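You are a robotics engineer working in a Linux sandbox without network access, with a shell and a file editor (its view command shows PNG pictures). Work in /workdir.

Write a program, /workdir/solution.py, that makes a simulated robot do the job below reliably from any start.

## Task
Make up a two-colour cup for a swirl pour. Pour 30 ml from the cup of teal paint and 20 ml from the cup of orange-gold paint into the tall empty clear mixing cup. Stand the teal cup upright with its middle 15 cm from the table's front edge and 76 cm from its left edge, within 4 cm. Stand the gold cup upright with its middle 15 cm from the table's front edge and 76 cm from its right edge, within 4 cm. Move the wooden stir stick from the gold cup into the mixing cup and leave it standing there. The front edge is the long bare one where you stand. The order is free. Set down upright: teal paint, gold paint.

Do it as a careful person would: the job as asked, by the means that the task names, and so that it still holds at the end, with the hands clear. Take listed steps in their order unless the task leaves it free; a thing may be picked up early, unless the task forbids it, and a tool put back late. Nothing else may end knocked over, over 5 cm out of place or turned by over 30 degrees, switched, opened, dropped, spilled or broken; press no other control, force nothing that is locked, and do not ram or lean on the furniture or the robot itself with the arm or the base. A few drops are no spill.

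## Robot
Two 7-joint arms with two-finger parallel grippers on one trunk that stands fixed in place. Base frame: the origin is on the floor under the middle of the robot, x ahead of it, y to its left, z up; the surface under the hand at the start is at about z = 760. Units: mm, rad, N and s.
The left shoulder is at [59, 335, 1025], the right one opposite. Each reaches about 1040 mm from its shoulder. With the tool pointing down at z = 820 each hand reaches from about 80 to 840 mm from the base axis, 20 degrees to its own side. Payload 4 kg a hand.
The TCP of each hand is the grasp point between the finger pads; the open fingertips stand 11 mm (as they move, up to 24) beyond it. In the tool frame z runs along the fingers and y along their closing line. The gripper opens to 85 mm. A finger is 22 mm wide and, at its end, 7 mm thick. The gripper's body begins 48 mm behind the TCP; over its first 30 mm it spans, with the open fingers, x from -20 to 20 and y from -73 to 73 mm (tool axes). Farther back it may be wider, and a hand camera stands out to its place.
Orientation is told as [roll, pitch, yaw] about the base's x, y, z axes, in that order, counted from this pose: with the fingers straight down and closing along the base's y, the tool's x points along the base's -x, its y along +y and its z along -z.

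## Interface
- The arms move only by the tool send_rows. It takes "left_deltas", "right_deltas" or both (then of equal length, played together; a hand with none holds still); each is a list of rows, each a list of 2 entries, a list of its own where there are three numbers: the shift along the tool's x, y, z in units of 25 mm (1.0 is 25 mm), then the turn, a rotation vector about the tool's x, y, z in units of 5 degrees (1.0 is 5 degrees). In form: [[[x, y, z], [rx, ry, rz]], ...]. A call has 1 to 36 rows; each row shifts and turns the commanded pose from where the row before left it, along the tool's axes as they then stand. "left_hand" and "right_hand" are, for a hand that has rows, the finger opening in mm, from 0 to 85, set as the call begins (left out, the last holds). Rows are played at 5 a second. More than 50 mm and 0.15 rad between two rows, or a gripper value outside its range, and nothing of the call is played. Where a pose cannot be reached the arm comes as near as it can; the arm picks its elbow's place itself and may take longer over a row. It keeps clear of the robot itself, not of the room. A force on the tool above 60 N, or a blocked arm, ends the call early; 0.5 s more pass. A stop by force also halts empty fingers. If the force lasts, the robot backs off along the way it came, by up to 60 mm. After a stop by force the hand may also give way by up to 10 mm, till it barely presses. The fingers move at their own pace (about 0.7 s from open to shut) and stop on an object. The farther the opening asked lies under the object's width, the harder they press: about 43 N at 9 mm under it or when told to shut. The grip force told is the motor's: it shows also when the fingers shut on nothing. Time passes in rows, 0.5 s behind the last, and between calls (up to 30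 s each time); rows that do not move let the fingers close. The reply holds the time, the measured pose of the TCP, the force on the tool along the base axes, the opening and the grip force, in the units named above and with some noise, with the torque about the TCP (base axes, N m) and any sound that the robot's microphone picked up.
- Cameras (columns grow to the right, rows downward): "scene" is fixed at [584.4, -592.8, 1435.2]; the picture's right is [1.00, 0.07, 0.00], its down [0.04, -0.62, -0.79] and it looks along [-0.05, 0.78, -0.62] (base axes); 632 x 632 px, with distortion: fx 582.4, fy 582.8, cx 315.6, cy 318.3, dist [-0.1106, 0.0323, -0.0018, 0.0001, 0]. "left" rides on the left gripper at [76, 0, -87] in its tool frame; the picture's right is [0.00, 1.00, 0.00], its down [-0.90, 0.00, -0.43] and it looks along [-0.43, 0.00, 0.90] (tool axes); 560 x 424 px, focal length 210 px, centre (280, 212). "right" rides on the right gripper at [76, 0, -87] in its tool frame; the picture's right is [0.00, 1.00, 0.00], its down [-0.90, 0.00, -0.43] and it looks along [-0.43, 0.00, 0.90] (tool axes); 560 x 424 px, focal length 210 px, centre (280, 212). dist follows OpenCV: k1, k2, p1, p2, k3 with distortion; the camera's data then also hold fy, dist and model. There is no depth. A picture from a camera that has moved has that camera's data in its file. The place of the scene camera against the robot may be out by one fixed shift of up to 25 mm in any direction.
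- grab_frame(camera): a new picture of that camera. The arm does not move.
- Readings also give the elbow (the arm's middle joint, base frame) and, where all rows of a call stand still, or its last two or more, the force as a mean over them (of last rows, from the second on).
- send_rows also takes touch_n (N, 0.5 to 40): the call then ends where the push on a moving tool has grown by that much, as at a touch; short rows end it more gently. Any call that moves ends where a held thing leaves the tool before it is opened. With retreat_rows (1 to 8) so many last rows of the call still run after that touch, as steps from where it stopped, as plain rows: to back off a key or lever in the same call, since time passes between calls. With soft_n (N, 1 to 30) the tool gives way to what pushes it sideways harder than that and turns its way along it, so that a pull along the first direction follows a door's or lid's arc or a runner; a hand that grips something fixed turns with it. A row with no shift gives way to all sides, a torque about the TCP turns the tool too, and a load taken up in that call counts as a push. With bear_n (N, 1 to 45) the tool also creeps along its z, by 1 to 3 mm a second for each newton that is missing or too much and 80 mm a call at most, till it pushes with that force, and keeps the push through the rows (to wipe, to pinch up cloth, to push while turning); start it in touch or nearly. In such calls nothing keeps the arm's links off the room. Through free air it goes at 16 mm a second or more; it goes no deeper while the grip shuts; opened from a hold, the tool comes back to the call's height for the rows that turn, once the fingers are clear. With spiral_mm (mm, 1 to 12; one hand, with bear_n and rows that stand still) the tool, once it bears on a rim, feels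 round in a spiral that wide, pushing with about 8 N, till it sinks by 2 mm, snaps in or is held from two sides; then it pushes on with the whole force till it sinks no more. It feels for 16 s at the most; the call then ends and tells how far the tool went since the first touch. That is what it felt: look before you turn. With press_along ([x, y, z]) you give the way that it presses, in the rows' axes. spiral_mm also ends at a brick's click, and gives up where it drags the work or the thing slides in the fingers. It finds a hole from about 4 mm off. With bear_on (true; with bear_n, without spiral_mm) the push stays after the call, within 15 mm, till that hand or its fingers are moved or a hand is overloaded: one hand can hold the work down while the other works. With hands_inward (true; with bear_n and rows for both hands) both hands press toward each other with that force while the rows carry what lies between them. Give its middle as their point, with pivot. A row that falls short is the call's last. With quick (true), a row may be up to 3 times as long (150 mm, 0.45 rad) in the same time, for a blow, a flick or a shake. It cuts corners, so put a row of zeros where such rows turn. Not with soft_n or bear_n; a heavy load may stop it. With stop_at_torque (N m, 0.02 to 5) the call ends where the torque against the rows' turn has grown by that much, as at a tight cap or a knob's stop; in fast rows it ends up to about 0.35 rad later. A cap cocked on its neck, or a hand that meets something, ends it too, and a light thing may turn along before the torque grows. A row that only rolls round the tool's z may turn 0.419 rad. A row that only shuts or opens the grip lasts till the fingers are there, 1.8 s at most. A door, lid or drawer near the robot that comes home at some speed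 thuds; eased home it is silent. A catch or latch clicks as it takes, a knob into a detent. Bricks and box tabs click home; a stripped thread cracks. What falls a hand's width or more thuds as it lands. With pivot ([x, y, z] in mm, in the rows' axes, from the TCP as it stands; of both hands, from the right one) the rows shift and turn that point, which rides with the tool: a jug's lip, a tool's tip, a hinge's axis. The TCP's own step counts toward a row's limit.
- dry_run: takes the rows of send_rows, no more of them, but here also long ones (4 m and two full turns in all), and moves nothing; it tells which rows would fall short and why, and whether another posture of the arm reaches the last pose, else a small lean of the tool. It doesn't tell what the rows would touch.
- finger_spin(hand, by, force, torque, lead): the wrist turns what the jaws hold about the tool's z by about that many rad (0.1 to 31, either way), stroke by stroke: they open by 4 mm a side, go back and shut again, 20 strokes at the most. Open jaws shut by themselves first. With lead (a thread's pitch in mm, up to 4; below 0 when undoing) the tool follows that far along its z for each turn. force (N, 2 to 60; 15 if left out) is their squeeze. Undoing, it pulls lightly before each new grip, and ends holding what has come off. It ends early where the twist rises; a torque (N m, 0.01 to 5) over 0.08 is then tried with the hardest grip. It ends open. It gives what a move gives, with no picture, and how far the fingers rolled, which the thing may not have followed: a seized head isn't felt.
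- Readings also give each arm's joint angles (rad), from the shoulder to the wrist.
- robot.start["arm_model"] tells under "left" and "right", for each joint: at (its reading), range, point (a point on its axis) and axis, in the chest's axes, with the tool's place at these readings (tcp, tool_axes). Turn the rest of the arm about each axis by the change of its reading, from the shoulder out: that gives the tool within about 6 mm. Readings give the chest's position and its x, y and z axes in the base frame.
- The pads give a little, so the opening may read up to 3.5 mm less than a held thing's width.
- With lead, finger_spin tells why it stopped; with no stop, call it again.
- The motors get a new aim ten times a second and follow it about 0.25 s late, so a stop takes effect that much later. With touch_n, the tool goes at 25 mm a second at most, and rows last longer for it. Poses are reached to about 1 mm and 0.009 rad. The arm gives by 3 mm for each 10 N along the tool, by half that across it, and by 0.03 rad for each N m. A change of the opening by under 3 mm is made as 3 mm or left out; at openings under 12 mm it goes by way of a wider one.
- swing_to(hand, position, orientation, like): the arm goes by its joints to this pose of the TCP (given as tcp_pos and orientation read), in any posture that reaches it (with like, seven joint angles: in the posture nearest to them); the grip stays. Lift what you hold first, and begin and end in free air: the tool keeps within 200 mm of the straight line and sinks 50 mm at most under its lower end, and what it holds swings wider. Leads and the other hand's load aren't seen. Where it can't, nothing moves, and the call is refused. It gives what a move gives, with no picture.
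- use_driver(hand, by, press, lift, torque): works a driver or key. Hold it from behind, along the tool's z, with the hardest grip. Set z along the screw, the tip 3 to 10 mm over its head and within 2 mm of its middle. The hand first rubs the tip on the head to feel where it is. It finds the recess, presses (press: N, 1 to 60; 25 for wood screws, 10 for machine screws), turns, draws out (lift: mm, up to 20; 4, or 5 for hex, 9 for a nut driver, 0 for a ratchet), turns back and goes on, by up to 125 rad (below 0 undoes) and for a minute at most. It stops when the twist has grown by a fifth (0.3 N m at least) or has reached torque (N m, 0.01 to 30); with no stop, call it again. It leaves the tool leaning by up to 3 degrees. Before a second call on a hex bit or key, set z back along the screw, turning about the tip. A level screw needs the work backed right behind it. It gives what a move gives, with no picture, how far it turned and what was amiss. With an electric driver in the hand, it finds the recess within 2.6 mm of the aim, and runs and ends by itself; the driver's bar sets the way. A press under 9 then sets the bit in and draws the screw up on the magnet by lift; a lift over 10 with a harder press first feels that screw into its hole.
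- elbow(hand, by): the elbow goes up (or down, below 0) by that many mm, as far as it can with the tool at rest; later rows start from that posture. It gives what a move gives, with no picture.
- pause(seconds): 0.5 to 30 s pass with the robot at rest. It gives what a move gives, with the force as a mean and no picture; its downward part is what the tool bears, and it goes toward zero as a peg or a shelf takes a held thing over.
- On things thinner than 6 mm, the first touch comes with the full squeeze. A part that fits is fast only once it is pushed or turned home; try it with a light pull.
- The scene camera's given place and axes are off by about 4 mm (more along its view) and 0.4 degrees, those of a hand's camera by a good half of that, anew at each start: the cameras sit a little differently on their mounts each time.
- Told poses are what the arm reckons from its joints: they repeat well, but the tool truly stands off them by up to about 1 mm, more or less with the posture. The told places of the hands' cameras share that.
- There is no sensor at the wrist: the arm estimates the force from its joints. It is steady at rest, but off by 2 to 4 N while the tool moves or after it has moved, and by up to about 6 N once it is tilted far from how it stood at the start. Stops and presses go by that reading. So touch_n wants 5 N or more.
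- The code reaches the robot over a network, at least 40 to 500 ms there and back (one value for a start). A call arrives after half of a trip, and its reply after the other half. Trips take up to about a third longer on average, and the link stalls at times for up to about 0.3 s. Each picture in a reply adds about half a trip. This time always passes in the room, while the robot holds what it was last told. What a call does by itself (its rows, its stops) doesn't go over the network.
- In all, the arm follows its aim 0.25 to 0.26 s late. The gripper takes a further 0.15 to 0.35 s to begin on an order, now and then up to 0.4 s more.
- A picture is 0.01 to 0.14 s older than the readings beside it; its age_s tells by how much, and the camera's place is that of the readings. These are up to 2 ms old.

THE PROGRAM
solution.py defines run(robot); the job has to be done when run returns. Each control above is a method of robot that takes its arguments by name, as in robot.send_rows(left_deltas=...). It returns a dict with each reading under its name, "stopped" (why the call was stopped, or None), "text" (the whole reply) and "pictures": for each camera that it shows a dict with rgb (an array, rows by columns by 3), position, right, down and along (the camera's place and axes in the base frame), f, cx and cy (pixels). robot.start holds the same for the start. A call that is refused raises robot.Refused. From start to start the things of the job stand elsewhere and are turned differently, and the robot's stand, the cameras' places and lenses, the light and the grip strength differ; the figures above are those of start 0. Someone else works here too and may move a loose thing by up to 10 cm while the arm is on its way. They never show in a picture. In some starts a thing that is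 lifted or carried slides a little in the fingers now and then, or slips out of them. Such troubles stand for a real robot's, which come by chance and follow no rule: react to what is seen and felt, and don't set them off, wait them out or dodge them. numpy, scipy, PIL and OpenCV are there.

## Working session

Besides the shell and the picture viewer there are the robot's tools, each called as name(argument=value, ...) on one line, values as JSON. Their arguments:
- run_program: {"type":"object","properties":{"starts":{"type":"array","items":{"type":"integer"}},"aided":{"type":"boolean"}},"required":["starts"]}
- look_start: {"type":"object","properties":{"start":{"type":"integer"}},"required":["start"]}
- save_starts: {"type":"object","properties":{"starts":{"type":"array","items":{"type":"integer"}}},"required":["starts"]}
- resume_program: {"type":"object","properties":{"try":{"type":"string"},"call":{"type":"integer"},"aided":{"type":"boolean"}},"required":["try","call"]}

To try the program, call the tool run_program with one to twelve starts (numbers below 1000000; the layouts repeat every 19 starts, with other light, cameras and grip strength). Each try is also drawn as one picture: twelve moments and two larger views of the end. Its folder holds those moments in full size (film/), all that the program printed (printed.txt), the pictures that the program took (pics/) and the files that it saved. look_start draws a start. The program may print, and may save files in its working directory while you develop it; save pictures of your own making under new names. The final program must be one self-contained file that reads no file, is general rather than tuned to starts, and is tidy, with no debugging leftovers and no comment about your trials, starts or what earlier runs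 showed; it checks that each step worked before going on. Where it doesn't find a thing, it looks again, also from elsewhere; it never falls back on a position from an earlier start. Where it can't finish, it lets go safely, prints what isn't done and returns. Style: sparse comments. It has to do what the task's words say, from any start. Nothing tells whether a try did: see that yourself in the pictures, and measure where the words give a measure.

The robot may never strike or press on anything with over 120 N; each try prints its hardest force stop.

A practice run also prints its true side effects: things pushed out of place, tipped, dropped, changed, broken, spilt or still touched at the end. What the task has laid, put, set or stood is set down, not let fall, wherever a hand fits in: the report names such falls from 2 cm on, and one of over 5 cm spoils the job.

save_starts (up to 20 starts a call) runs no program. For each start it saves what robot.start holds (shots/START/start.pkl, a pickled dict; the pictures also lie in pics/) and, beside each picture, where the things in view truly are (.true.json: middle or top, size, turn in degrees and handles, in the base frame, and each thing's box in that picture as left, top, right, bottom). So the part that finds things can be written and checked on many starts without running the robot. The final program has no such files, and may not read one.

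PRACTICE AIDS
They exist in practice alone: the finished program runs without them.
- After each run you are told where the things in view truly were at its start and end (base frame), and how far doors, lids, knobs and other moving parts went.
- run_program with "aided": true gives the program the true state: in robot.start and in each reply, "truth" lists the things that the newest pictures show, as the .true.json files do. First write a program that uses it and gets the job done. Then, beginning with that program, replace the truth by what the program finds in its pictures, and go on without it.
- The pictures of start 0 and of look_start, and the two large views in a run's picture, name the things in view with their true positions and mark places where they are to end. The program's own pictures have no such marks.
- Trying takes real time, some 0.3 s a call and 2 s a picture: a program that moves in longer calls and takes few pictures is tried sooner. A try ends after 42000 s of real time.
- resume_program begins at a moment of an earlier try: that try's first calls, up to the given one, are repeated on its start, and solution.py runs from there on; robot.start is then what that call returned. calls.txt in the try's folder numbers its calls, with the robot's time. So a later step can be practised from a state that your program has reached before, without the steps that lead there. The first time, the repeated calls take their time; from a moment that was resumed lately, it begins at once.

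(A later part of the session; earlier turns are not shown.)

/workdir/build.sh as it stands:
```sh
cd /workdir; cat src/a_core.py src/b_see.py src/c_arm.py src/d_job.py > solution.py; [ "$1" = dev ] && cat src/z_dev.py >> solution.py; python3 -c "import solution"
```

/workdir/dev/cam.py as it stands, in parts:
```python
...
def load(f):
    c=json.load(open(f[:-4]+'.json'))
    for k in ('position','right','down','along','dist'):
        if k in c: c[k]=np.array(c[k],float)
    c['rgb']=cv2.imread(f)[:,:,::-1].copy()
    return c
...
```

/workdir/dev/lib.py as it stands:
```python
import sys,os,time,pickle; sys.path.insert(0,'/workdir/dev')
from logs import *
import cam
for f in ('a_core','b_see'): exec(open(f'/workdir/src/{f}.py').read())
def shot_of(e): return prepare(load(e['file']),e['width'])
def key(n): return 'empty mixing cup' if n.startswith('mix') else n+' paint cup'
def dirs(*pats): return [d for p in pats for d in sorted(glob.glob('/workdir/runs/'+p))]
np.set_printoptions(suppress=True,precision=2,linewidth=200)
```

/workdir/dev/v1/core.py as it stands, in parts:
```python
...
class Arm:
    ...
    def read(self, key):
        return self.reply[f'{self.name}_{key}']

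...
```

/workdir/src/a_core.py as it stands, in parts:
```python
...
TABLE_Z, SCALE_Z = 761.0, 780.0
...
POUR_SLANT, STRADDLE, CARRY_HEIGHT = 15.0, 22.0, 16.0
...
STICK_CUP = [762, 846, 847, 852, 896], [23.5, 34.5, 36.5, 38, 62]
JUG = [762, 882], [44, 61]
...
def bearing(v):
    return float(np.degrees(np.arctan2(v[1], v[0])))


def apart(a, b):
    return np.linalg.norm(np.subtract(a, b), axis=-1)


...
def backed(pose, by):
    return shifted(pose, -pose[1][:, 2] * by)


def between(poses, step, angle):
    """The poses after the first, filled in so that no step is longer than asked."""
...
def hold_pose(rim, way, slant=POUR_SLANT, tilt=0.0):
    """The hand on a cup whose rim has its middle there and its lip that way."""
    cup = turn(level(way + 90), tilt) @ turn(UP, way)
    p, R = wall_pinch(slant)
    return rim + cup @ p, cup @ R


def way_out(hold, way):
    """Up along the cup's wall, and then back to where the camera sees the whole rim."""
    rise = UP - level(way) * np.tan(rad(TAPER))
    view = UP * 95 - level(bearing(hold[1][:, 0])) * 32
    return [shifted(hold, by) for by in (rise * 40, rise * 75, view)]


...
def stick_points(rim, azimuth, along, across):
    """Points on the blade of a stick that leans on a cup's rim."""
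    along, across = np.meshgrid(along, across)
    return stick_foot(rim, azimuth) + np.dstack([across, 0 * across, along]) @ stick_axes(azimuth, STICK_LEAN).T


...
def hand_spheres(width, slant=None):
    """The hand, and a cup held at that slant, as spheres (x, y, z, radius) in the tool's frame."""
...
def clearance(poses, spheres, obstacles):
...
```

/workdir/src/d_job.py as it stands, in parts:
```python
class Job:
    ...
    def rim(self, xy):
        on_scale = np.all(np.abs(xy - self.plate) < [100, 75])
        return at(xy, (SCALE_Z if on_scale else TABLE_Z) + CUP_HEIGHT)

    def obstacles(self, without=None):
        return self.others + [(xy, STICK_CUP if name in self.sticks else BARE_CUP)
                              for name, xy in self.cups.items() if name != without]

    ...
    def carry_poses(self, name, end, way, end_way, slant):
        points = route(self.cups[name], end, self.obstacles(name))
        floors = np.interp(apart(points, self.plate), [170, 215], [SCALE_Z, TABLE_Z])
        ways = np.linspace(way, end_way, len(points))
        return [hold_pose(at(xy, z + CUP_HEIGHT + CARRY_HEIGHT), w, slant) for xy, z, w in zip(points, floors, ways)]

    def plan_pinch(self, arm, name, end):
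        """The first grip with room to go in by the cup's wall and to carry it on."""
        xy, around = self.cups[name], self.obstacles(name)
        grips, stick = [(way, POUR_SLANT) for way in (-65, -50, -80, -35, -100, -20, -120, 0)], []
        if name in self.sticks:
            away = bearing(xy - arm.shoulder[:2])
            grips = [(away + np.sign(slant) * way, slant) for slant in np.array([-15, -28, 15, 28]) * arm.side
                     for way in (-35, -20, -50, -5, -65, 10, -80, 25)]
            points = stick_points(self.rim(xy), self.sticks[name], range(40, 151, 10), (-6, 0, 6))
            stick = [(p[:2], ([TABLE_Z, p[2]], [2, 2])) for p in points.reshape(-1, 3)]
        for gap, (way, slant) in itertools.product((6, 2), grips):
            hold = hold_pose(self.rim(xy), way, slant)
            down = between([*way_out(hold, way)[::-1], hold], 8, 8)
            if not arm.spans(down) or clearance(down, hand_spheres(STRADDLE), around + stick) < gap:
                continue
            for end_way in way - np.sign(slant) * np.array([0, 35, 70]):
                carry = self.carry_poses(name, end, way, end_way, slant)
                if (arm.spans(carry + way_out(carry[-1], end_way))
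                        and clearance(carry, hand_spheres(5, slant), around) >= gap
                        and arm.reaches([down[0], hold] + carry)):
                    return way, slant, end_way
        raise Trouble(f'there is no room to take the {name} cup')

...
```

View /workdir/runs/025_start4007/film.png

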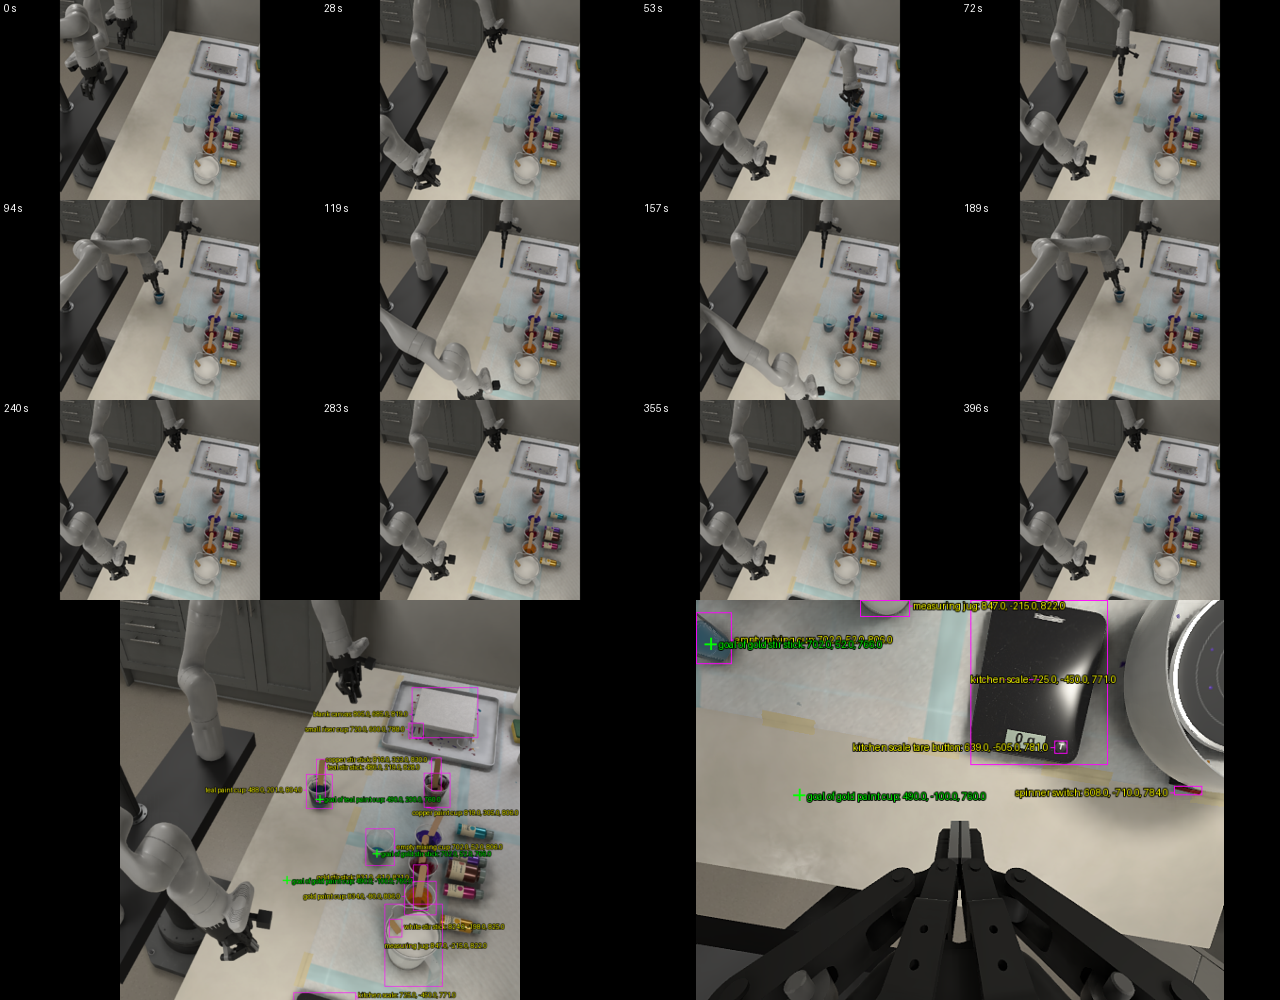

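```bash
cd /workdir; cat dev/ik.py; cat dev/fake.py | head -80; cat dev/logs.py; python3 - <<'E'
import json,glob
for s in range(19):
    T={}
    for f in glob.glob(f'shots/{s}/pics/*.true.json'):
        d=json.load(open(f))
        d=d if isinstance(d,list) else d.get('things',d)
        for t in d: T[t['name']]=t
    g=lambda n:[round(x) for x in (T[n].get('centre') or T[n].get('top'))[:2]] if n in T else None
    print(s,g('teal paint cup'),g('gold paint cup'),g('empty mixing cup'),g('bare table front'))
E
```

```text
import pickle,sys,numpy as np
exec(open('/workdir/dev/core.py').read())
S=pickle.load(open('/workdir/shots/0/start.pkl','rb'))
M=S['arm_model']
def fk(name,q):
    m=M[name]; R=np.eye(3); t=np.zeros(3); P=[];A=[]
    for p,a,q0,qi in zip(np.array(m['point']),np.array(m['axis']),m['at'],q):
        p=R@p+t; a=R@a; P.append(p);A.append(a)
        Q=Rot.from_rotvec(a*(qi-q0)).as_matrix(); R=Q@R; t=Q@(t-p)+p
    tcp=R@np.array(m['tcp'])+t
    J=np.vstack([np.cross(A,tcp-np.array(P)).T/300,np.array(A).T])
    return tcp+[0,0,1025],R@np.array(m['tool_axes']).T,J,np.array(P)+[0,0,1025]
def ik(name,pose,q,n=60):
    q=np.array(q,float); lim=np.array(M[name]['range']); mid=lim.mean(1); half=(lim[:,1]-lim[:,0])/2
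    for i in range(n):
        p,R,J,_=fk(name,q)
        e=np.r_[(pose[0]-p)/300,Rot.from_matrix(pose[1]@R.T).as_rotvec()]
        if np.linalg.norm(e)<2e-4 and i>3: break
        Ji=J.T@np.linalg.inv(J@J.T+1e-3*np.eye(6))
        g=-((q-mid)/half)**7*0.05
        q=np.clip(q+np.clip(Ji@e+(np.eye(7)-Ji@J)@g,-.2,.2),lim[:,0],lim[:,1])
    return q,np.linalg.norm(e)*300
TAPER=7.5
def cup_axes(way,tilt):
    w=level(way); n=np.cross(UP,w)
    return turn(n,tilt)@np.column_stack([w,n,UP])
def wall_grip(slant,depth=4):
    down=np.array([np.sin(rad(TAPER)),0,-np.cos(rad(TAPER))]); n=np.array([0,1.,0])
    z=down*np.cos(rad(slant))+n*np.sin(rad(slant)); x=n*np.cos(rad(slant))-down*np.sin(rad(slant))
    return np.array([-35,0,0])+down*depth-n*(2+depth)*np.tan(rad(slant))*0.8,np.column_stack([x,np.cross(z,x),z])
def hand_at(lip,way,tilt,slant=30):
    C=cup_axes(way,tilt); g,G=wall_grip(slant)
    return lip+C@(g-[36.5,0,0]),C@G
def stand(xy,way,z=850,slant=30): return hand_at(at(xy,z)+level(way)*36.5,way,0,slant)
def trace(name,poses,q):
    out=[]
    for a,b in zip(poses,poses[1:]):
        worst=0
        for p in between([a,b],30,8):
            q,e=ik(name,p,q); worst=max(worst,e)
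        w=b[0]-b[1][:,2]*310
        print(np.round(q,2),'err',round(worst,1),'stretch',int(np.linalg.norm(w-[59,335*SIDE[name],1025])))
    return q
if __name__=='__main__':
    for front,mid,mix in ((340,0,(702,19)),(240,-50,(551,-65)),(340,50,(700,69))):
        rest=(np.array([560,mid-300,1010.]),aim(35,25)); q,e=ik('right',rest,ELBOW_UP,300)
        for col,xy,w0 in (('teal',(front+481,mid+154),-35),('gold',(front+494,mid-130),-20)):
            print(front,mid,col)
            g=(front+150,mid+(150 if col=='teal' else -150)); st=(mix[0]-40,mix[1]+(120 if col=='teal' else -120))
            P=[rest,stand(xy,w0,960),stand(xy,w0),stand(st,w0),stand(st,-80),hand_at(at(st,915),-120,30),hand_at(at(mix,915),-150,45),hand_at(at(mix,880),-150,78),hand_at(at(mix,915),-150,45),stand(st,-80),stand(g,-90)]
            trace('right',P,q)
# offline stand-in for the robot: kinematics only, to check plans and joint paths
import sys,json,pickle,numpy as np
src=open('/workdir/dev/ik.py').read().split('TAPER=7.5')[0]
exec(src)
exec(open('/workdir/dev/job.py').read()); exec(open('/workdir/dev/truth_eyes.py').read())
class Fake:
    class Refused(Exception): pass
    def __init__(s,front,mid,mix):
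        s.q={n:np.array(M[n]['at']) for n in('left','right')}; s.cmd={n:fk(n,s.q[n])[:2] for n in s.q}; s.t=0; s.ext={n:[] for n in s.q}
        T=[dict(name='bare table front',top=[front+127,mid,760]),dict(name='empty mixing cup',centre=[*mix,806],tilt=0)]
        for n,x,y in(('copper',479,255),('teal',481,154),('violet',486,56),('berry',486,-39),('gold',494,-130)):
            T+=[dict(name=n+' paint cup',centre=[front+x,mid+y,806],tilt=0),dict(name=n+' stir stick',centre=[front+x,mid+y+19,831],yaw=180,tilt=30)]
        s.start=dict(s.rd(),truth=T,pictures={'scene':{'rgb':np.zeros(3)}})
    def rd(s):
        r={'stopped':None}
        for n in s.q:
            p,R=fk(n,s.q[n])[:2]; r.update({n+'_tcp_pos':p,n+'_orientation':Rot.from_matrix(R@TOOL_DOWN).as_euler('xyz'),n+'_width':5,n+'_joint angles':s.q[n]})
        return r
    def run(s,kw,keep):
        n='left' if 'left_deltas' in kw else 'right'; pose=s.cmd[n]; q=s.q[n]; worst=0
        assert len(kw[n+'_deltas'])<=36
        for d,w in kw[n+'_deltas']:
            if keep: assert np.linalg.norm(d)<=2 and np.linalg.norm(w)*rad(5)<=.15,(d,w)
            new=pose[0]+pose[1]@np.array(d)*25,pose[1]@Rot.from_rotvec(np.array(w)*rad(5)).as_matrix()
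            for x in between([pose,new],50,10):
                q1,e=ik(n,x,q); worst=max(worst,e)
                if keep: s.ext[n].append(np.r_[q1,np.abs(q1-q).max()])
                q=q1
            pose=new
        if keep: s.q[n],s.cmd[n]=q,pose; s.t+=.2*len(kw[n+'_deltas'])+.7
        return worst
    def send_rows(s,**kw): s.run(kw,True); return s.rd()
    def dry_run(s,**kw): return {'text':'every row is in reach' if s.run(kw,False)<1 else 'no'}
    def pause(s,seconds): s.t+=1; return s.rd()
    def swing_to(s,hand,position,orientation,like):
        pose=np.array(position),Rot.from_euler('xyz',orientation).as_matrix()@TOOL_DOWN
        s.q[hand],e=ik(hand,pose,like,400); s.cmd[hand]=pose; return s.rd()
def look(self,arm,tag): pass
def cup(self,arm,name,tag):
    if name in self.job.sticks and tag=='put':
        self.job.sticks[name]=at(self.job.cups[name],766)-level(self.az)*18,self.az,30
def held(self,arm,name,tag):
    if tag=='pinched': self.w0=self.job.held[0]; self.note(f'{name}{np.round(self.job.held)}')
    if tag=='carried': self.az=90+self.job.held[0]-self.w0
Eyes.look=look; Eyes.cup=cup; Eyes.held=held; Eyes.stick=lambda *a:None
TILTS=lambda rng,name:[(80,0)]
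if __name__=='__main__':
  for front,mid,mix in ((340,0,(702,19)),(240,-50,(551,-65)),(340,50,(700,69)),(340,-50,(660,-69)),(240,50,(600,69))):
    r=Fake(front,mid,mix); print('==',front,mid); run(r)
    for n in r.q:
        E=np.array(r.ext[n]); print(n,'j5',np.round([E[:,4].min(),E[:,4].max()],1),'j6',np.round([E[:,5].min(),E[:,5].max()],1),'j7',np.round([E[:,6].min(),E[:,6].max()],1),'step',E[:,7].max().round(2),'t',int(r.t))
import sys,glob,json,numpy as np,cv2
sys.path.insert(0,'/workdir/dev')
from cam import *
def looks(d):
    log=json.load(open(d+'/log.json'))
    fs=sorted(f for f in glob.glob(d+'/pics/*.png') if not f.split('/')[-1].startswith('000'))
    info=[(f,json.load(open(f[:-4]+'.json'))) for f in fs]
    out=[];i=0
    for e in log:
        for j in range(i,len(info)):
            f,c=info[j]
            if f.endswith(e['cam']+'.png') and np.abs(np.array(c['position'])-e['position']).max()<0.3:
                e['file']=f; out.append(e); i=j+1 ; break
    return out
if __name__=='__main__':
    for d in sys.argv[1:]:
        L=looks(d); print(d,len(L),len(json.load(open(d+'/log.json'))),len(glob.glob(d+'/pics/*.png')))
0 [771, 154] [784, -130] [651, 10] [417, 0]
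1 [821, 154] [834, -130] [691, 19] [467, 0]
2 [721, 104] [733, -180] [551, -65] [367, -50]
3 [771, 154] [784, -130] [642, 15] [417, 0]
4 [721, 154] [734, -130] [597, 10] [367, 0]
5 [721, 104] [733, -180] [557, -46] [367, -50]
6 [821, 154] [834, -130] [702, 13] [467, 0]
7 [721, 104] [733, -180] [599, -31] [367, -50]
8 [771, 154] [784, -130] [614, 17] [417, 0]
9 [771, 154] [784, -130] [624, -18] [417, 0]
10 [721, 104] [733, -180] [577, -47] [367, -50]
11 [771, 154] [784, -130] [613, -18] [417, 0]
12 [771, 154] [784, -130] [650, -17] [417, 0]
13 [771, 204] [784, -80] [635, 32] [418, 50]
14 [821, 154] [834, -130] [698, -17] [467, 0]
15 [721, 104] [733, -180] [559, -40] [367, -50]
16 [721, 154] [734, -130] [577, 12] [367, 0]
17 [821, 204] [834, -80] [702, 52] [468, 50]
18 [721, 154] [734, -130] [580, -10] [367, 0]
```

```bash
cd /workdir; cat > dev/t_plan.py <<'E'
import sys
for f in ('a_core','b_see','c_arm','d_job'): exec(open(f'/workdir/src/{f}.py').read())
np.set_printoptions(suppress=True,precision=1,linewidth=200)
class R:
    class Refused(Exception): pass
    start={n+k:v for n in('left','right') for k,v in (('_orientation',[0,0,0]),('_tcp_pos',[500,0,1000]))}
def make(front,mid,mix,stage='gold'):
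    j=Job(R); j.front=np.array([front,mid],float); F=j.front
    j.goals={'teal':F+[150,150],'gold':F+[150,-150]}; j.plate=F+[345,-500]
    j.cups={'teal':F+[481,154],'gold':F+[494,-130],'mixing':np.array(mix,float)}
    j.others=[(F+o,STICK_CUP) for o in ([479,255],[486,56],[486,-39])]+[(F+[507,-265],JUG)]
    j.sticks={'teal':86.,'gold':97.}
    if stage=='gold': j.cups['teal']=j.goals['teal']
    for a in (j.left,j.right): a.reaches=lambda p:True
    return j
if __name__=='__main__':
    j=make(340,50,(702,52)); arm=j.right; name='gold'; xy=j.cups[name]; around=j.obstacles(name)
    points = stick_points(j.rim(xy), j.sticks[name], range(40, 151, 10), (-6, 0, 6))
    stick = [(p[:2], ([TABLE_Z, p[2]], [2, 2])) for p in points.reshape(-1, 3)]
    away=bearing(xy-arm.shoulder[:2]); print(away)
    for slant in (15,28,40,-15,-28):
        for w in (-80,-65,-50,-35,-20,-5,10,25,40,55):
            way=away+np.sign(slant)*w
            hold=hold_pose(j.rim(xy),way,slant); down=between([*way_out(hold,way)[::-1],hold],8,8)
            d=[apart(backed(p,310)[0],arm.shoulder) for p in down]
            carry=j.carry_poses(name,j.goals[name],way,way,slant)
            print(slant,w,'stretch',round(max(d)),round(d[-1]),'clear',round(clearance(down,hand_spheres(STRADDLE),around),1),round(clearance(down,hand_spheres(STRADDLE),stick),1),'carry',round(clearance(carry,hand_spheres(5,slant),around),1),round(max(apart(backed(p,310)[0],arm.shoulder) for p in carry)))
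E
python3 dev/t_plan.py; python3 - <<'E'
import pickle,numpy as np
M=pickle.load(open('/workdir/shots/0/start.pkl','rb'))['arm_model']['right']
P=np.array(M['point']); print(P, M['range'], M['tcp']); print(np.linalg.norm(P[3]-P[1]),np.linalg.norm(P[5]-P[3]),np.linalg.norm(P[5]-M['tcp']))
E
```

```text
18.21287327022855
15 -80 stretch 748 734 clear -10.0 -4.0 carry -10.0 736
15 -65 stretch 733 720 clear -9.5 -3.3 carry -4.6 723
15 -50 stretch 725 715 clear -1.1 -2.0 carry 11.7 718
15 -35 stretch 726 718 clear 9.7 0.6 carry 12.4 721
15 -20 stretch 742 730 clear 16.6 4.9 carry 12.0 733
15 -5 stretch 767 748 clear 23.8 9.3 carry 12.0 751
15 10 stretch 798 772 clear 25.9 13.5 carry 12.3 775
15 25 stretch 830 799 clear 16.5 16.5 carry 12.4 802
15 40 stretch 863 828 clear -4.6 19.2 carry 10.5 830
15 55 stretch 894 856 clear -6.3 21.6 carry 2.4 858
28 -80 stretch 678 665 clear -10.0 -5.0 carry -10.0 667
28 -65 stretch 668 658 clear -5.0 -4.4 carry 4.4 660
28 -50 stretch 672 664 clear -4.2 -3.8 carry 12.3 667
28 -35 stretch 690 684 clear 8.4 1.1 carry 12.4 686
28 -20 stretch 727 714 clear 13.8 5.4 carry 12.0 717
28 -5 stretch 771 752 clear 9.5 9.5 carry 12.0 754
28 10 stretch 819 794 clear 9.5 13.7 carry 12.3 796
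28 25 stretch 866 837 clear 4.1 17.6 carry 10.3 838
28 40 stretch 910 877 clear -10.0 20.2 carry 4.6 879
28 55 stretch 949 913 clear -10.0 21.9 carry -0.6 915
40 -80 stretch 617 607 clear -10.0 -5.0 carry -4.1 609
40 -65 stretch 613 607 clear -5.0 -4.7 carry 12.0 608
40 -50 stretch 629 625 clear -3.4 -4.7 carry 12.3 627
40 -35 stretch 665 661 clear 6.6 0.2 carry 12.4 662
40 -20 stretch 719 708 clear -7.4 5.8 carry 7.9 709
40 -5 stretch 778 761 clear -8.9 10.9 carry 7.1 762
40 10 stretch 839 817 clear -8.9 14.8 carry 7.1 818
40 25 stretch 898 871 clear -8.9 17.4 carry -1.2 872
40 40 stretch 950 920 clear -10.0 19.7 carry -2.4 921
40 55 stretch 995 962 clear -10.0 21.7 carry -3.8 963
-15 -80 stretch 748 734 clear -7.9 22.9 carry 1.8 736
-15 -65 stretch 733 720 clear -4.1 21.9 carry 7.2 723
-15 -50 stretch 725 715 clear 4.4 20.3 carry 12.3 718
-15 -35 stretch 726 718 clear 0.7 18.1 carry 12.0 721
-15 -20 stretch 742 730 clear -1.6 15.6 carry 10.6 733
-15 -5 stretch 767 748 clear -2.0 12.9 carry 9.8 751
-15 10 stretch 798 772 clear -0.6 10.1 carry 9.9 775
-15 25 stretch 830 799 clear 2.2 7.0 carry 6.4 802
-15 40 stretch 863 828 clear -0.4 2.7 carry 3.8 830
-15 55 stretch 894 856 clear -10.0 -1.8 carry -10.0 858
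-28 -80 stretch 678 665 clear -10.0 22.9 carry 2.8 667
-28 -65 stretch 668 658 clear -2.3 22.6 carry 11.0 660
-28 -50 stretch 672 664 clear 2.3 21.3 carry 9.5 667
-28 -35 stretch 690 684 clear -5.3 15.0 carry 4.4 686
-28 -20 stretch 727 714 clear -10.0 9.5 carry 2.4 717
-28 -5 stretch 771 752 clear -10.0 8.1 carry 2.4 754
-28 10 stretch 819 794 clear -10.0 7.5 carry 2.4 796
-28 25 stretch 866 837 clear -7.5 2.0 carry 1.0 838
-28 40 stretch 910 877 clear -6.4 -4.0 carry -6.2 879
-28 55 stretch 949 913 clear -10.0 -4.7 carry -10.0 915
[[  60.  -330.  -128.4]
 [  62.8 -334.6    0. ]
 [  79.9 -331.4  209.8]
 [  90.2 -317.5  419.5]
 [ 259.6 -201.4  455.7]
 [ 347.4 -145.   474.1]
 [ 347.3 -144.8  306.6]] [[-3.05433, 3.05433], [-2.19911, 2.19911], [-3.05433, 3.05433], [0.03491, 2.53073], [-3.05433, 3.05433], [-2.04204, 2.04204], [-3.05433, 3.05433]] [347.3, -144.9, 164.6]
420.7415120950154 314.4666119002143 309.50003231017604
```

```bash
cd /workdir; cat > dev/t_plan2.py <<'E'
exec(open('/workdir/dev/t_plan.py').read().split("if __name__")[0])
import time
def info(j,arm,name,way,slant):
    xy=j.cups[name]; around=j.obstacles(name)
    points = stick_points(j.rim(xy), j.sticks[name], range(40, 151, 10), (-6, 0, 6))
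    stick = [(p[:2], ([TABLE_Z, p[2]], [2, 2])) for p in points.reshape(-1, 3)]
    hold=hold_pose(j.rim(xy),way,slant); down=between([*way_out(hold,way)[::-1],hold],8,8)
    return round(max(apart(backed(p,310)[0],arm.shoulder) for p in down)),round(clearance(down,hand_spheres(STRADDLE),around),1),round(clearance(down,hand_spheres(STRADDLE),stick),1)
rng=np.random.default_rng(0)
for front in (240,290,340,360):
  for mid in (-50,0,50,70):
    for name in ('teal','gold'):
        out=[];t=time.time()
        for k in range(5):
            j=make(front,mid,(front+rng.uniform(310,362),mid+rng.uniform(-20,20)),name); arm=j.left if name=='teal' else j.right
            if k:
                j.cups={n:v+rng.normal(0,2,2) for n,v in j.cups.items()}; j.others=[(v+rng.normal(0,2,2),o) for v,o in j.others]; j.sticks={n:a+rng.normal(0,4) for n,a in j.sticks.items()}
            try:
                way,slant,ew=j.plan_pinch(arm,name,j.goals[name]); w=round((way-bearing(j.cups[name]-arm.shoulder[:2]))*np.sign(slant))
                s,c,st=info(j,arm,name,way,slant); out.append(f'{slant}/{w}/{round(ew-way)} {s} {c:.0f} {st:.0f}')
            except Trouble as e: out.append('NONE')
        print(front,mid,name,' | '.join(out),f'{(time.time()-t)/5:.1f}s')
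E
python3 dev/t_plan2.py
```

```text
240 -50 teal -15/-35/0 616 8 14 | -15/-35/0 615 7 13 | -15/-35/0 615 7 14 | -15/-35/0 613 8 14 | -15/-35/0 615 8 13 0.0s
240 -50 gold 15/-5/0 651 21 8 | 15/10/0 682 26 10 | 15/-5/0 651 20 7 | 15/-5/0 652 20 7 | 15/-5/0 652 20 8 0.0s
240 0 teal -15/-35/0 602 7 14 | -15/-35/0 602 7 13 | -15/-20/0 622 7 11 | -15/-35/0 601 4 15 | -15/-35/0 604 13 15 0.0s
240 0 gold 15/-5/0 663 23 9 | 15/-5/0 665 20 10 | 15/-5/0 666 21 9 | 15/-5/0 661 28 9 | 15/-5/0 663 25 8 0.0s
240 50 teal -15/-35/0 591 7 15 | -15/-20/0 606 6 11 | -15/-35/0 590 8 15 | -15/-35/0 592 8 14 | -15/-35/0 591 11 15 0.0s
240 50 gold 15/-5/0 678 25 10 | 15/-20/0 650 19 6 | 15/-5/0 677 26 9 | 15/-20/0 654 16 6 | 15/-5/0 679 27 9 0.0s
240 70 teal -15/-35/0 588 7 15 | -15/-35/0 587 7 16 | -15/-20/0 608 6 15 | -15/-35/0 587 7 16 | -15/-35/0 590 7 14 0.0s
240 70 gold 15/-20/0 660 18 6 | 15/-5/0 685 26 8 | 15/-20/0 656 22 7 | 15/-20/0 658 23 6 | 15/-5/0 684 24 10 0.0s
290 -50 teal -15/-35/0 661 7 14 | -15/-35/0 662 10 14 | -15/-35/0 659 7 13 | -15/-35/0 663 12 14 | -15/-35/0 662 11 14 0.0s
290 -50 gold 15/-5/0 697 21 8 | 15/-5/0 697 21 7 | 15/-5/0 698 24 6 | 15/-5/0 692 22 10 | 15/-5/0 698 19 7 0.0s
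290 0 teal -15/-35/0 648 7 14 | -15/-35/0 647 8 13 | 15/10/0 720 11 7 | -15/-35/0 648 6 15 | -15/-35/0 646 7 14 0.0s
290 0 gold 15/-5/0 708 23 9 | 15/-5/0 709 21 9 | 15/-5/0 709 20 9 | 15/-20/0 687 15 6 | 15/-5/0 711 19 9 0.0s
290 50 teal -15/-35/0 638 7 15 | -15/-35/0 639 6 15 | -15/-35/0 640 13 14 | -15/-35/0 637 9 15 | 15/10/0 709 7 10 0.0s
290 50 gold 15/-5/0 722 24 10 | 15/-20/0 692 17 6 | 15/-20/0 700 11 7 | 15/-5/0 722 21 10 | 15/-5/0 720 25 10 0.0s
290 70 teal -15/-35/0 635 7 15 | -15/-35/0 633 10 15 | 15/10/0 707 12 7 | -15/-35/0 635 9 16 | -15/-20/0 652 6 13 0.0s
290 70 gold 28/-20/0 689 12 6 | 15/-20/0 707 15 4 | 28/-20/0 688 12 6 | 15/-20/0 705 17 8 | 15/-20/0 704 16 7 0.0s
340 -50 teal -15/-35/0 707 7 14 | -15/-35/0 709 8 15 | -15/-35/0 708 6 14 | -15/-35/0 706 6 14 | -15/-35/0 711 11 14 0.0s
340 -50 gold -28/-65/0 643 6 22 | 15/-20/0 717 10 2 | -28/-65/0 641 7 22 | 15/-20/0 723 11 3 | -15/-50/0 701 2 18 0.1s
340 0 teal -15/-35/0 695 7 15 | -15/-35/0 695 8 15 | -15/-35/0 697 9 16 | -15/-35/0 696 14 16 | -15/-35/0 695 13 16 0.0s
340 0 gold 28/-20/0 714 14 5 | 28/-20/0 715 10 2 | 28/-20/0 715 13 3 | -28/-65/0 655 7 23 | 28/-20/0 713 14 4 0.1s
340 50 teal -15/-35/0 685 7 15 | -15/-35/0 684 8 16 | -15/-35/0 686 8 15 | -15/-35/0 684 7 16 | -15/-35/0 684 2 15 0.0s
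340 50 gold -28/-50/0 672 2 21 | NONE | -15/-50/0 722 3 21 | -15/-50/0 724 6 20 | -15/-50/0 722 4 20 0.1s
340 70 teal -15/-35/0 682 7 16 | -15/-20/0 700 6 12 | -15/-35/0 684 3 15 | -15/-35/0 679 7 15 | -15/-50/0 681 6 18 0.0s
340 70 gold -28/-50/0 678 3 22 | -28/-50/0 675 8 22 | -28/-50/0 675 5 21 | -28/-50/0 677 5 22 | 28/-35/0 697 9 2 0.1s
360 -50 teal NONE | -15/-50/0 723 8 17 | NONE | NONE | -15/-50/0 723 9 16 0.0s
360 -50 gold -28/-65/0 662 6 22 | -28/-65/0 661 7 22 | -15/-50/0 720 7 19 | 28/-20/0 721 11 4 | -15/-50/0 719 6 20 0.1s
360 0 teal -15/-35/0 714 7 15 | -15/-35/0 714 9 15 | -15/-35/0 710 4 14 | -15/-35/0 713 3 15 | -15/-50/0 708 7 17 0.0s
360 0 gold -28/-65/0 673 3 22 | NONE | -28/-65/0 677 3 22 | NONE | -28/-65/0 673 3 22 0.1s
360 50 teal -15/-35/0 704 7 15 | -15/-35/0 702 5 15 | -15/-35/0 703 8 15 | -15/-35/0 706 9 16 | -15/-35/0 702 5 15 0.0s
360 50 gold -28/-50/0 690 2 21 | -28/-50/0 688 3 21 | -28/-50/0 694 3 21 | 28/-35/0 708 6 2 | -28/-50/0 690 5 20 0.1s
360 70 teal -15/-35/0 701 7 16 | -15/-50/0 700 3 19 | -15/-35/0 701 8 15 | -15/-35/0 702 4 16 | -15/-35/0 701 13 16 0.0s
360 70 gold -28/-50/0 696 3 21 | NONE | -28/-50/0 696 3 20 | NONE | NONE 0.1s
```

```bash
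cd /workdir; cat > dev/t_plan3.py <<'E'
exec(open('/workdir/dev/t_plan2.py').read().split("rng=")[0])
for front,mid in ((340,-50),(340,0),(340,50),(360,70),(290,0)):
  for name in ('teal','gold'):
    j=make(front,mid,(front+362,mid+2),name); arm=j.left if name=='teal' else j.right
    away=bearing(j.cups[name]-arm.shoulder[:2]); res=[]
    for slant in (15,20,25,30,35,-15,-20,-25,-30,-35):
        best=None
        for w in range(-80,30,4):
            s,c,st=info(j,arm,name,away+np.sign(slant)*w,slant)
            if s<724 and (best is None or min(c,st)>best[0]): best=(min(c,st),w,s,c,st)
        if best: res.append(f'{slant}/{best[1]}: {best[2]} {best[3]:.0f} {best[4]:.0f}')
    print(front,mid,name,' | '.join(res))
E
python3 dev/t_plan3.py
```

```text
340 -50 teal 15/-24: 718 2 -2 | 20/-20: 717 2 -1 | 25/-20: 711 -1 -2 | 30/-20: 707 -3 -2 | 35/-24: 690 -4 -4 | -15/-24: 718 8 12 | -20/-56: 685 4 18 | -25/-56: 663 1 15 | -30/-56: 641 -1 13 | -35/-60: 618 -3 13
340 -50 gold 15/-20: 718 13 3 | 20/-16: 720 15 4 | 25/-16: 716 14 4 | 30/-16: 713 13 5 | 35/-16: 711 4 5 | -15/-60: 704 5 21 | -20/-60: 680 4 21 | -25/-64: 657 6 22 | -30/-64: 634 6 22 | -35/-68: 610 8 23
340 0 teal 15/-16: 717 5 0 | 20/-16: 713 0 1 | 25/-24: 690 -1 -2 | 30/-24: 683 -3 -2 | 35/-28: 665 -4 -4 | -15/-16: 717 9 11 | -20/-52: 672 4 18 | -25/-52: 651 1 15 | -30/-52: 631 -1 12 | -35/-56: 608 -3 12
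340 0 gold 15/-24: 723 13 3 | 20/-20: 722 14 4 | 25/-20: 717 14 4 | 30/-20: 712 13 5 | 35/-20: 708 5 5 | -15/-56: 713 5 21 | -20/-60: 691 4 21 | -25/-60: 668 5 22 | -30/-60: 645 6 22 | -35/-64: 622 7 23
340 50 teal 15/-8: 721 4 3 | 20/-20: 695 1 0 | 25/-24: 680 -2 -1 | 30/-28: 663 -3 -3 | 35/-32: 643 -4 -4 | -15/-12: 714 9 11 | -20/-48: 663 4 18 | -25/-48: 644 1 15 | -30/-48: 625 -1 12 | -35/-56: 598 -3 14
340 50 gold 20/-28: 721 12 3 | 25/-24: 721 14 4 | 30/-24: 714 13 5 | 35/-24: 708 5 4 | -20/-56: 704 5 21 | -25/-56: 682 5 22 | -30/-60: 659 6 22 | -35/-60: 637 7 23
360 70 teal 15/-20: 717 5 1 | 20/-20: 711 0 1 | 25/-28: 687 -1 -2 | 30/-28: 678 -3 -2 | 35/-36: 647 -3 -5 | -15/-20: 717 8 13 | -20/-44: 681 4 18 | -25/-48: 660 2 16 | -30/-48: 641 -1 13 | -35/-52: 618 -3 13
360 70 gold 25/-36: 721 8 1 | 30/-32: 717 10 2 | 35/-28: 720 9 3 | -25/-56: 706 6 22 | -30/-56: 685 6 22 | -35/-60: 662 8 23
290 0 teal 15/8: 716 5 7 | 20/-16: 667 1 0 | 25/-20: 653 -2 -1 | 30/-24: 637 -2 -3 | 35/-28: 619 -4 -4 | -15/-16: 671 9 11 | -20/-52: 626 4 18 | -25/-52: 605 1 15 | -30/-56: 582 -1 14 | -35/-60: 558 -3 14
290 0 gold 15/0: 718 25 10 | 20/0: 721 20 10 | 25/-4: 714 14 9 | 30/-12: 691 7 7 | 35/-20: 663 4 5 | -15/-56: 667 4 21 | -20/-56: 644 4 21 | -25/-60: 621 6 22 | -30/-60: 598 6 22 | -35/-64: 575 8 23
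```

```bash
cd /workdir; python3 - <<'E'
import re
p='src/d_job.py'; s=open(p).read()
s=s.replace("""                     for way in (-35, -20, -50, -5, -65, 10, -80, 25)]""","""                     for way in sorted(range(-80, 25, 4), key=lambda way: abs(way + 28))]""")
s=s.replace("for gap, (way, slant) in itertools.product((6, 2), grips):","for gap, (way, slant) in itertools.product((6.5, 4, 2, 0.5), grips):")
open(p,'w').write(s)
E
python3 dev/t_plan2.py; cat dev/t_slip.py; cat dev/mont.py; ls runs/025_start4010/pics | grep png | tr '\n' ' '
```

```text
240 -50 teal -15/-28/0 623 8 12 | -15/-28/0 622 8 12 | -15/-28/0 622 8 13 | -15/-28/0 620 9 13 | -15/-28/0 621 9 12 0.0s
240 -50 gold 15/-8/0 645 20 7 | 15/0/0 661 23 8 | 15/-4/0 653 21 8 | 15/-8/0 646 18 6 | 15/-8/0 647 18 7 0.1s
240 0 teal -15/-28/0 609 8 13 | -15/-28/0 609 7 12 | -15/-20/0 622 7 11 | -15/-28/0 608 5 14 | -15/-28/0 611 13 14 0.1s
240 0 gold 15/-12/0 650 20 7 | 15/-16/0 645 15 7 | 15/-12/0 654 17 7 | 15/-12/0 648 24 7 | 15/-8/0 658 23 7 0.0s
240 50 teal -15/-28/0 598 8 14 | -15/-16/0 613 7 11 | -15/-28/0 597 9 14 | -15/-28/0 599 9 12 | -15/-28/0 598 11 14 0.0s
240 50 gold 15/-16/0 659 20 7 | 15/-16/0 657 21 8 | 15/-12/0 665 24 7 | 15/-16/0 660 18 7 | 15/-12/0 667 25 7 0.0s
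240 70 teal -15/-28/0 595 7 14 | -15/-28/0 594 7 15 | -15/-20/0 608 6 15 | -15/-28/0 594 7 14 | -15/-28/0 597 8 13 0.0s
240 70 gold 15/-16/0 666 20 7 | 15/-8/0 679 27 7 | 15/-20/0 656 22 7 | 15/-20/0 658 23 6 | 15/-16/0 665 19 7 0.0s
290 -50 teal -15/-28/0 668 8 12 | -15/-28/0 669 11 12 | -15/-28/0 666 7 12 | -15/-28/0 669 12 13 | -15/-28/0 668 12 13 0.0s
290 -50 gold 15/-8/0 691 19 7 | 15/-4/0 699 22 7 | 15/-4/0 700 25 6 | 15/-16/0 673 16 7 | 15/-8/0 692 18 7 0.0s
290 0 teal -15/-28/0 655 8 13 | -15/-28/0 653 8 12 | -15/-12/0 678 4 10 | -15/-28/0 655 7 14 | -15/-28/0 653 7 13 0.1s
290 0 gold 15/-12/0 696 19 6 | 15/-12/0 696 18 6 | 15/-12/0 696 17 6 | 15/-16/0 693 16 7 | 15/-12/0 698 16 7 0.0s
290 50 teal -15/-28/0 644 7 14 | -15/-24/0 651 7 13 | -15/-28/0 646 13 13 | -15/-28/0 644 10 14 | -15/-8/0 674 7 11 0.0s
290 50 gold 15/-12/0 710 21 8 | 15/-16/0 699 19 7 | 15/-16/0 706 13 8 | 15/-16/0 703 15 6 | 15/-16/0 701 20 6 0.0s
290 70 teal -15/-28/0 641 7 14 | -15/-28/0 640 10 13 | 15/12/0 711 12 7 | -15/-28/0 642 9 15 | -15/-16/0 658 7 12 0.1s
290 70 gold 15/-16/0 710 20 7 | 15/-12/0 719 19 7 | 15/-16/0 709 21 7 | 15/-24/0 700 15 7 | 15/-20/0 704 16 7 0.0s
340 -50 teal -15/-28/0 713 8 13 | -15/-28/0 715 9 13 | -15/-24/0 719 7 12 | -15/-28/0 712 7 12 | -15/-28/0 716 12 13 0.0s
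340 -50 gold 28/-16/0 714 14 5 | 28/-16/0 713 11 4 | -28/-64/0 641 7 22 | 28/-20/0 708 10 4 | -15/-60/0 705 4 20 0.3s
340 0 teal -15/-28/0 701 8 13 | -15/-28/0 701 8 14 | -15/-28/0 702 10 15 | -15/-28/0 702 15 15 | -15/-28/0 701 14 14 0.0s
340 0 gold 28/-20/0 714 14 5 | 28/-20/0 715 10 2 | -15/-56/0 715 5 20 | -28/-64/0 655 7 23 | 28/-20/0 713 14 4 0.3s
340 50 teal -15/-28/0 691 7 14 | -15/-28/0 690 8 14 | -15/-28/0 692 8 14 | -15/-28/0 690 7 15 | -15/-8/0 721 4 10 0.1s
340 50 gold 28/-24/0 716 13 4 | -28/-60/0 669 5 22 | 28/-28/0 704 10 4 | 28/-24/0 715 14 5 | -28/-52/0 668 4 21 0.2s
340 70 teal -15/-28/0 688 7 14 | -15/-16/0 706 7 12 | -15/-16/0 707 4 12 | -15/-28/0 685 7 14 | -15/-12/0 711 7 12 0.1s
340 70 gold 28/-24/0 723 14 5 | -28/-48/0 677 7 22 | -28/-56/0 672 8 22 | -28/-56/0 673 8 22 | 28/-28/0 713 12 4 0.1s
360 -50 teal -15/-44/0 724 7 16 | -15/-40/0 723 8 15 | NONE | NONE | -15/-36/0 724 11 13 0.2s
360 -50 gold -15/-56/0 721 4 20 | -28/-64/0 661 7 22 | -15/-52/0 721 7 20 | -15/-60/0 723 4 21 | -15/-52/0 720 7 20 0.2s
360 0 teal -15/-28/0 719 8 13 | -15/-28/0 719 10 14 | -15/-28/0 715 4 13 | -15/-56/0 714 4 19 | -15/-52/0 709 7 17 0.1s
360 0 gold -28/-60/0 673 6 22 | 28/-28/0 714 8 2 | -28/-64/0 677 4 22 | 28/-24/0 723 12 2 | -28/-60/0 673 7 22 0.2s
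360 50 teal -15/-28/0 710 7 14 | -15/-28/0 708 5 14 | -15/-28/0 708 8 13 | -15/-28/0 712 9 15 | -15/-28/0 708 5 14 0.1s
360 50 gold -28/-56/0 687 5 22 | -28/-56/0 685 7 22 | -28/-56/0 691 6 22 | -28/-60/0 686 4 22 | -28/-56/0 686 8 21 0.2s
360 70 teal -15/-28/0 707 7 14 | -15/-16/0 723 2 14 | -15/-28/0 707 8 13 | -15/-24/0 713 4 14 | -15/-28/0 707 13 14 0.2s
360 70 gold -28/-56/0 693 6 22 | -28/-56/0 690 2 22 | -28/-52/0 695 4 20 | 28/-32/0 721 8 3 | -28/-56/0 691 4 22 0.2s
exec(open('/workdir/dev/lib.py').read())
np.set_printoptions(suppress=True,precision=1)
for d in dirs(*sys.argv[1:]):
    out=[];cur=None
    for e in json.load(open(d+'/log.json')):
        t=e['tag'].split(' ',1)
        if e['cam']=='left' and t[-1] in('stick up','stick over'):
            n='teal' if t[0]=='teal' else 'gold'
            if n+' stir stick' not in e['seen']: out.append('?'); continue
            st=e['truth'][n+' stir stick']; p,R=map(np.array,e['pose'])
            out.append(f"{(R.T@(np.array(st['centre'])-p)).round(0)}t{st['tilt']:.0f}w{e['width']}")
    print(d[-4:],*out)
import sys,cv2,numpy as np,glob
# mont.py out cols scale [crop=x0,y0,x1,y1] files...
out,cols,scale=sys.argv[1],int(sys.argv[2]),float(sys.argv[3]); a=sys.argv[4:]
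crop=None
if a[0].startswith('crop='): crop=list(map(int,a[0][5:].split(','))); a=a[1:]
ims=[]
for f in a:
    im=cv2.imread(f)
    if crop: im=im[crop[1]:crop[3],crop[0]:crop[2]]
    im=cv2.resize(im,None,fx=scale,fy=scale,interpolation=cv2.INTER_CUBIC if scale>=1 else cv2.INTER_AREA)
    cv2.putText(im,f.split('/')[-1][:-4],(3,14),0,0.5,(0,255,255),1); ims.append(im)
h=max(i.shape[0] for i in ims); w=max(i.shape[1] for i in ims)
ims=[cv2.copyMakeBorder(i,0,h-i.shape[0],0,w-i.shape[1],0) for i in ims]
while len(ims)%cols: ims.append(np.zeros_like(ims[0]))
cv2.imwrite(out,np.vstack([np.hstack(ims[k:k+cols]) for k in range(0,len(ims),cols)]))
000_left.png 000_right.png 000_scene.png 003_left.png 006_right.png 010_right.png 012_right.png 015_right.png 017_right.png 022_left.png 026_left.png 038_left.png 042_left.png 045_left.png 058_right.png 061_right.png 073_right.png 076_right.png 077_right.png 078_right.png 083_right.png 086_right.png 094_right.png 096_right.png 110_right.png 114_right.png 115_right.png 116_right.png 120_right.png 124_right.png 134_right.png 139_left.png 147_left.png 151_right.png 155_right.png 165_right.png 168_left.png 172_left.png 183_right.png 186_right.png 196_right.png 199_right.png 200_right.png 201_right.png 206_right.png 209_right.png 215_right.png 218_right.png 231_right.png 234_right.png 235_right.png 236_right.png 241_right.png 244_right.png 254_right.png 258_left.png 266_left.png 269_left.png 272_left.png 274_left.png 
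```

```bash
cd /workdir; fs=""; for s in 4001 4002 4003 4004 4005 4006 4007 4008 4009 4010; do f=$(ls runs/025_start$s/pics/*.png | grep -v 000_ | sed -n '21p'); fs="$fs $f"; done; echo $fs; python3 dev/mont.py dev/a.png 4 0.8 crop=80,100,480,424 $fs
```

```text
runs/025_start4001/pics/095_right.png runs/025_start4002/pics/096_right.png runs/025_start4003/pics/097_right.png runs/025_start4004/pics/098_right.png runs/025_start4005/pics/096_right.png runs/025_start4006/pics/096_right.png runs/025_start4007/pics/096_right.png runs/025_start4008/pics/096_right.png runs/025_start4009/pics/096_right.png runs/025_start4010/pics/096_right.png
```

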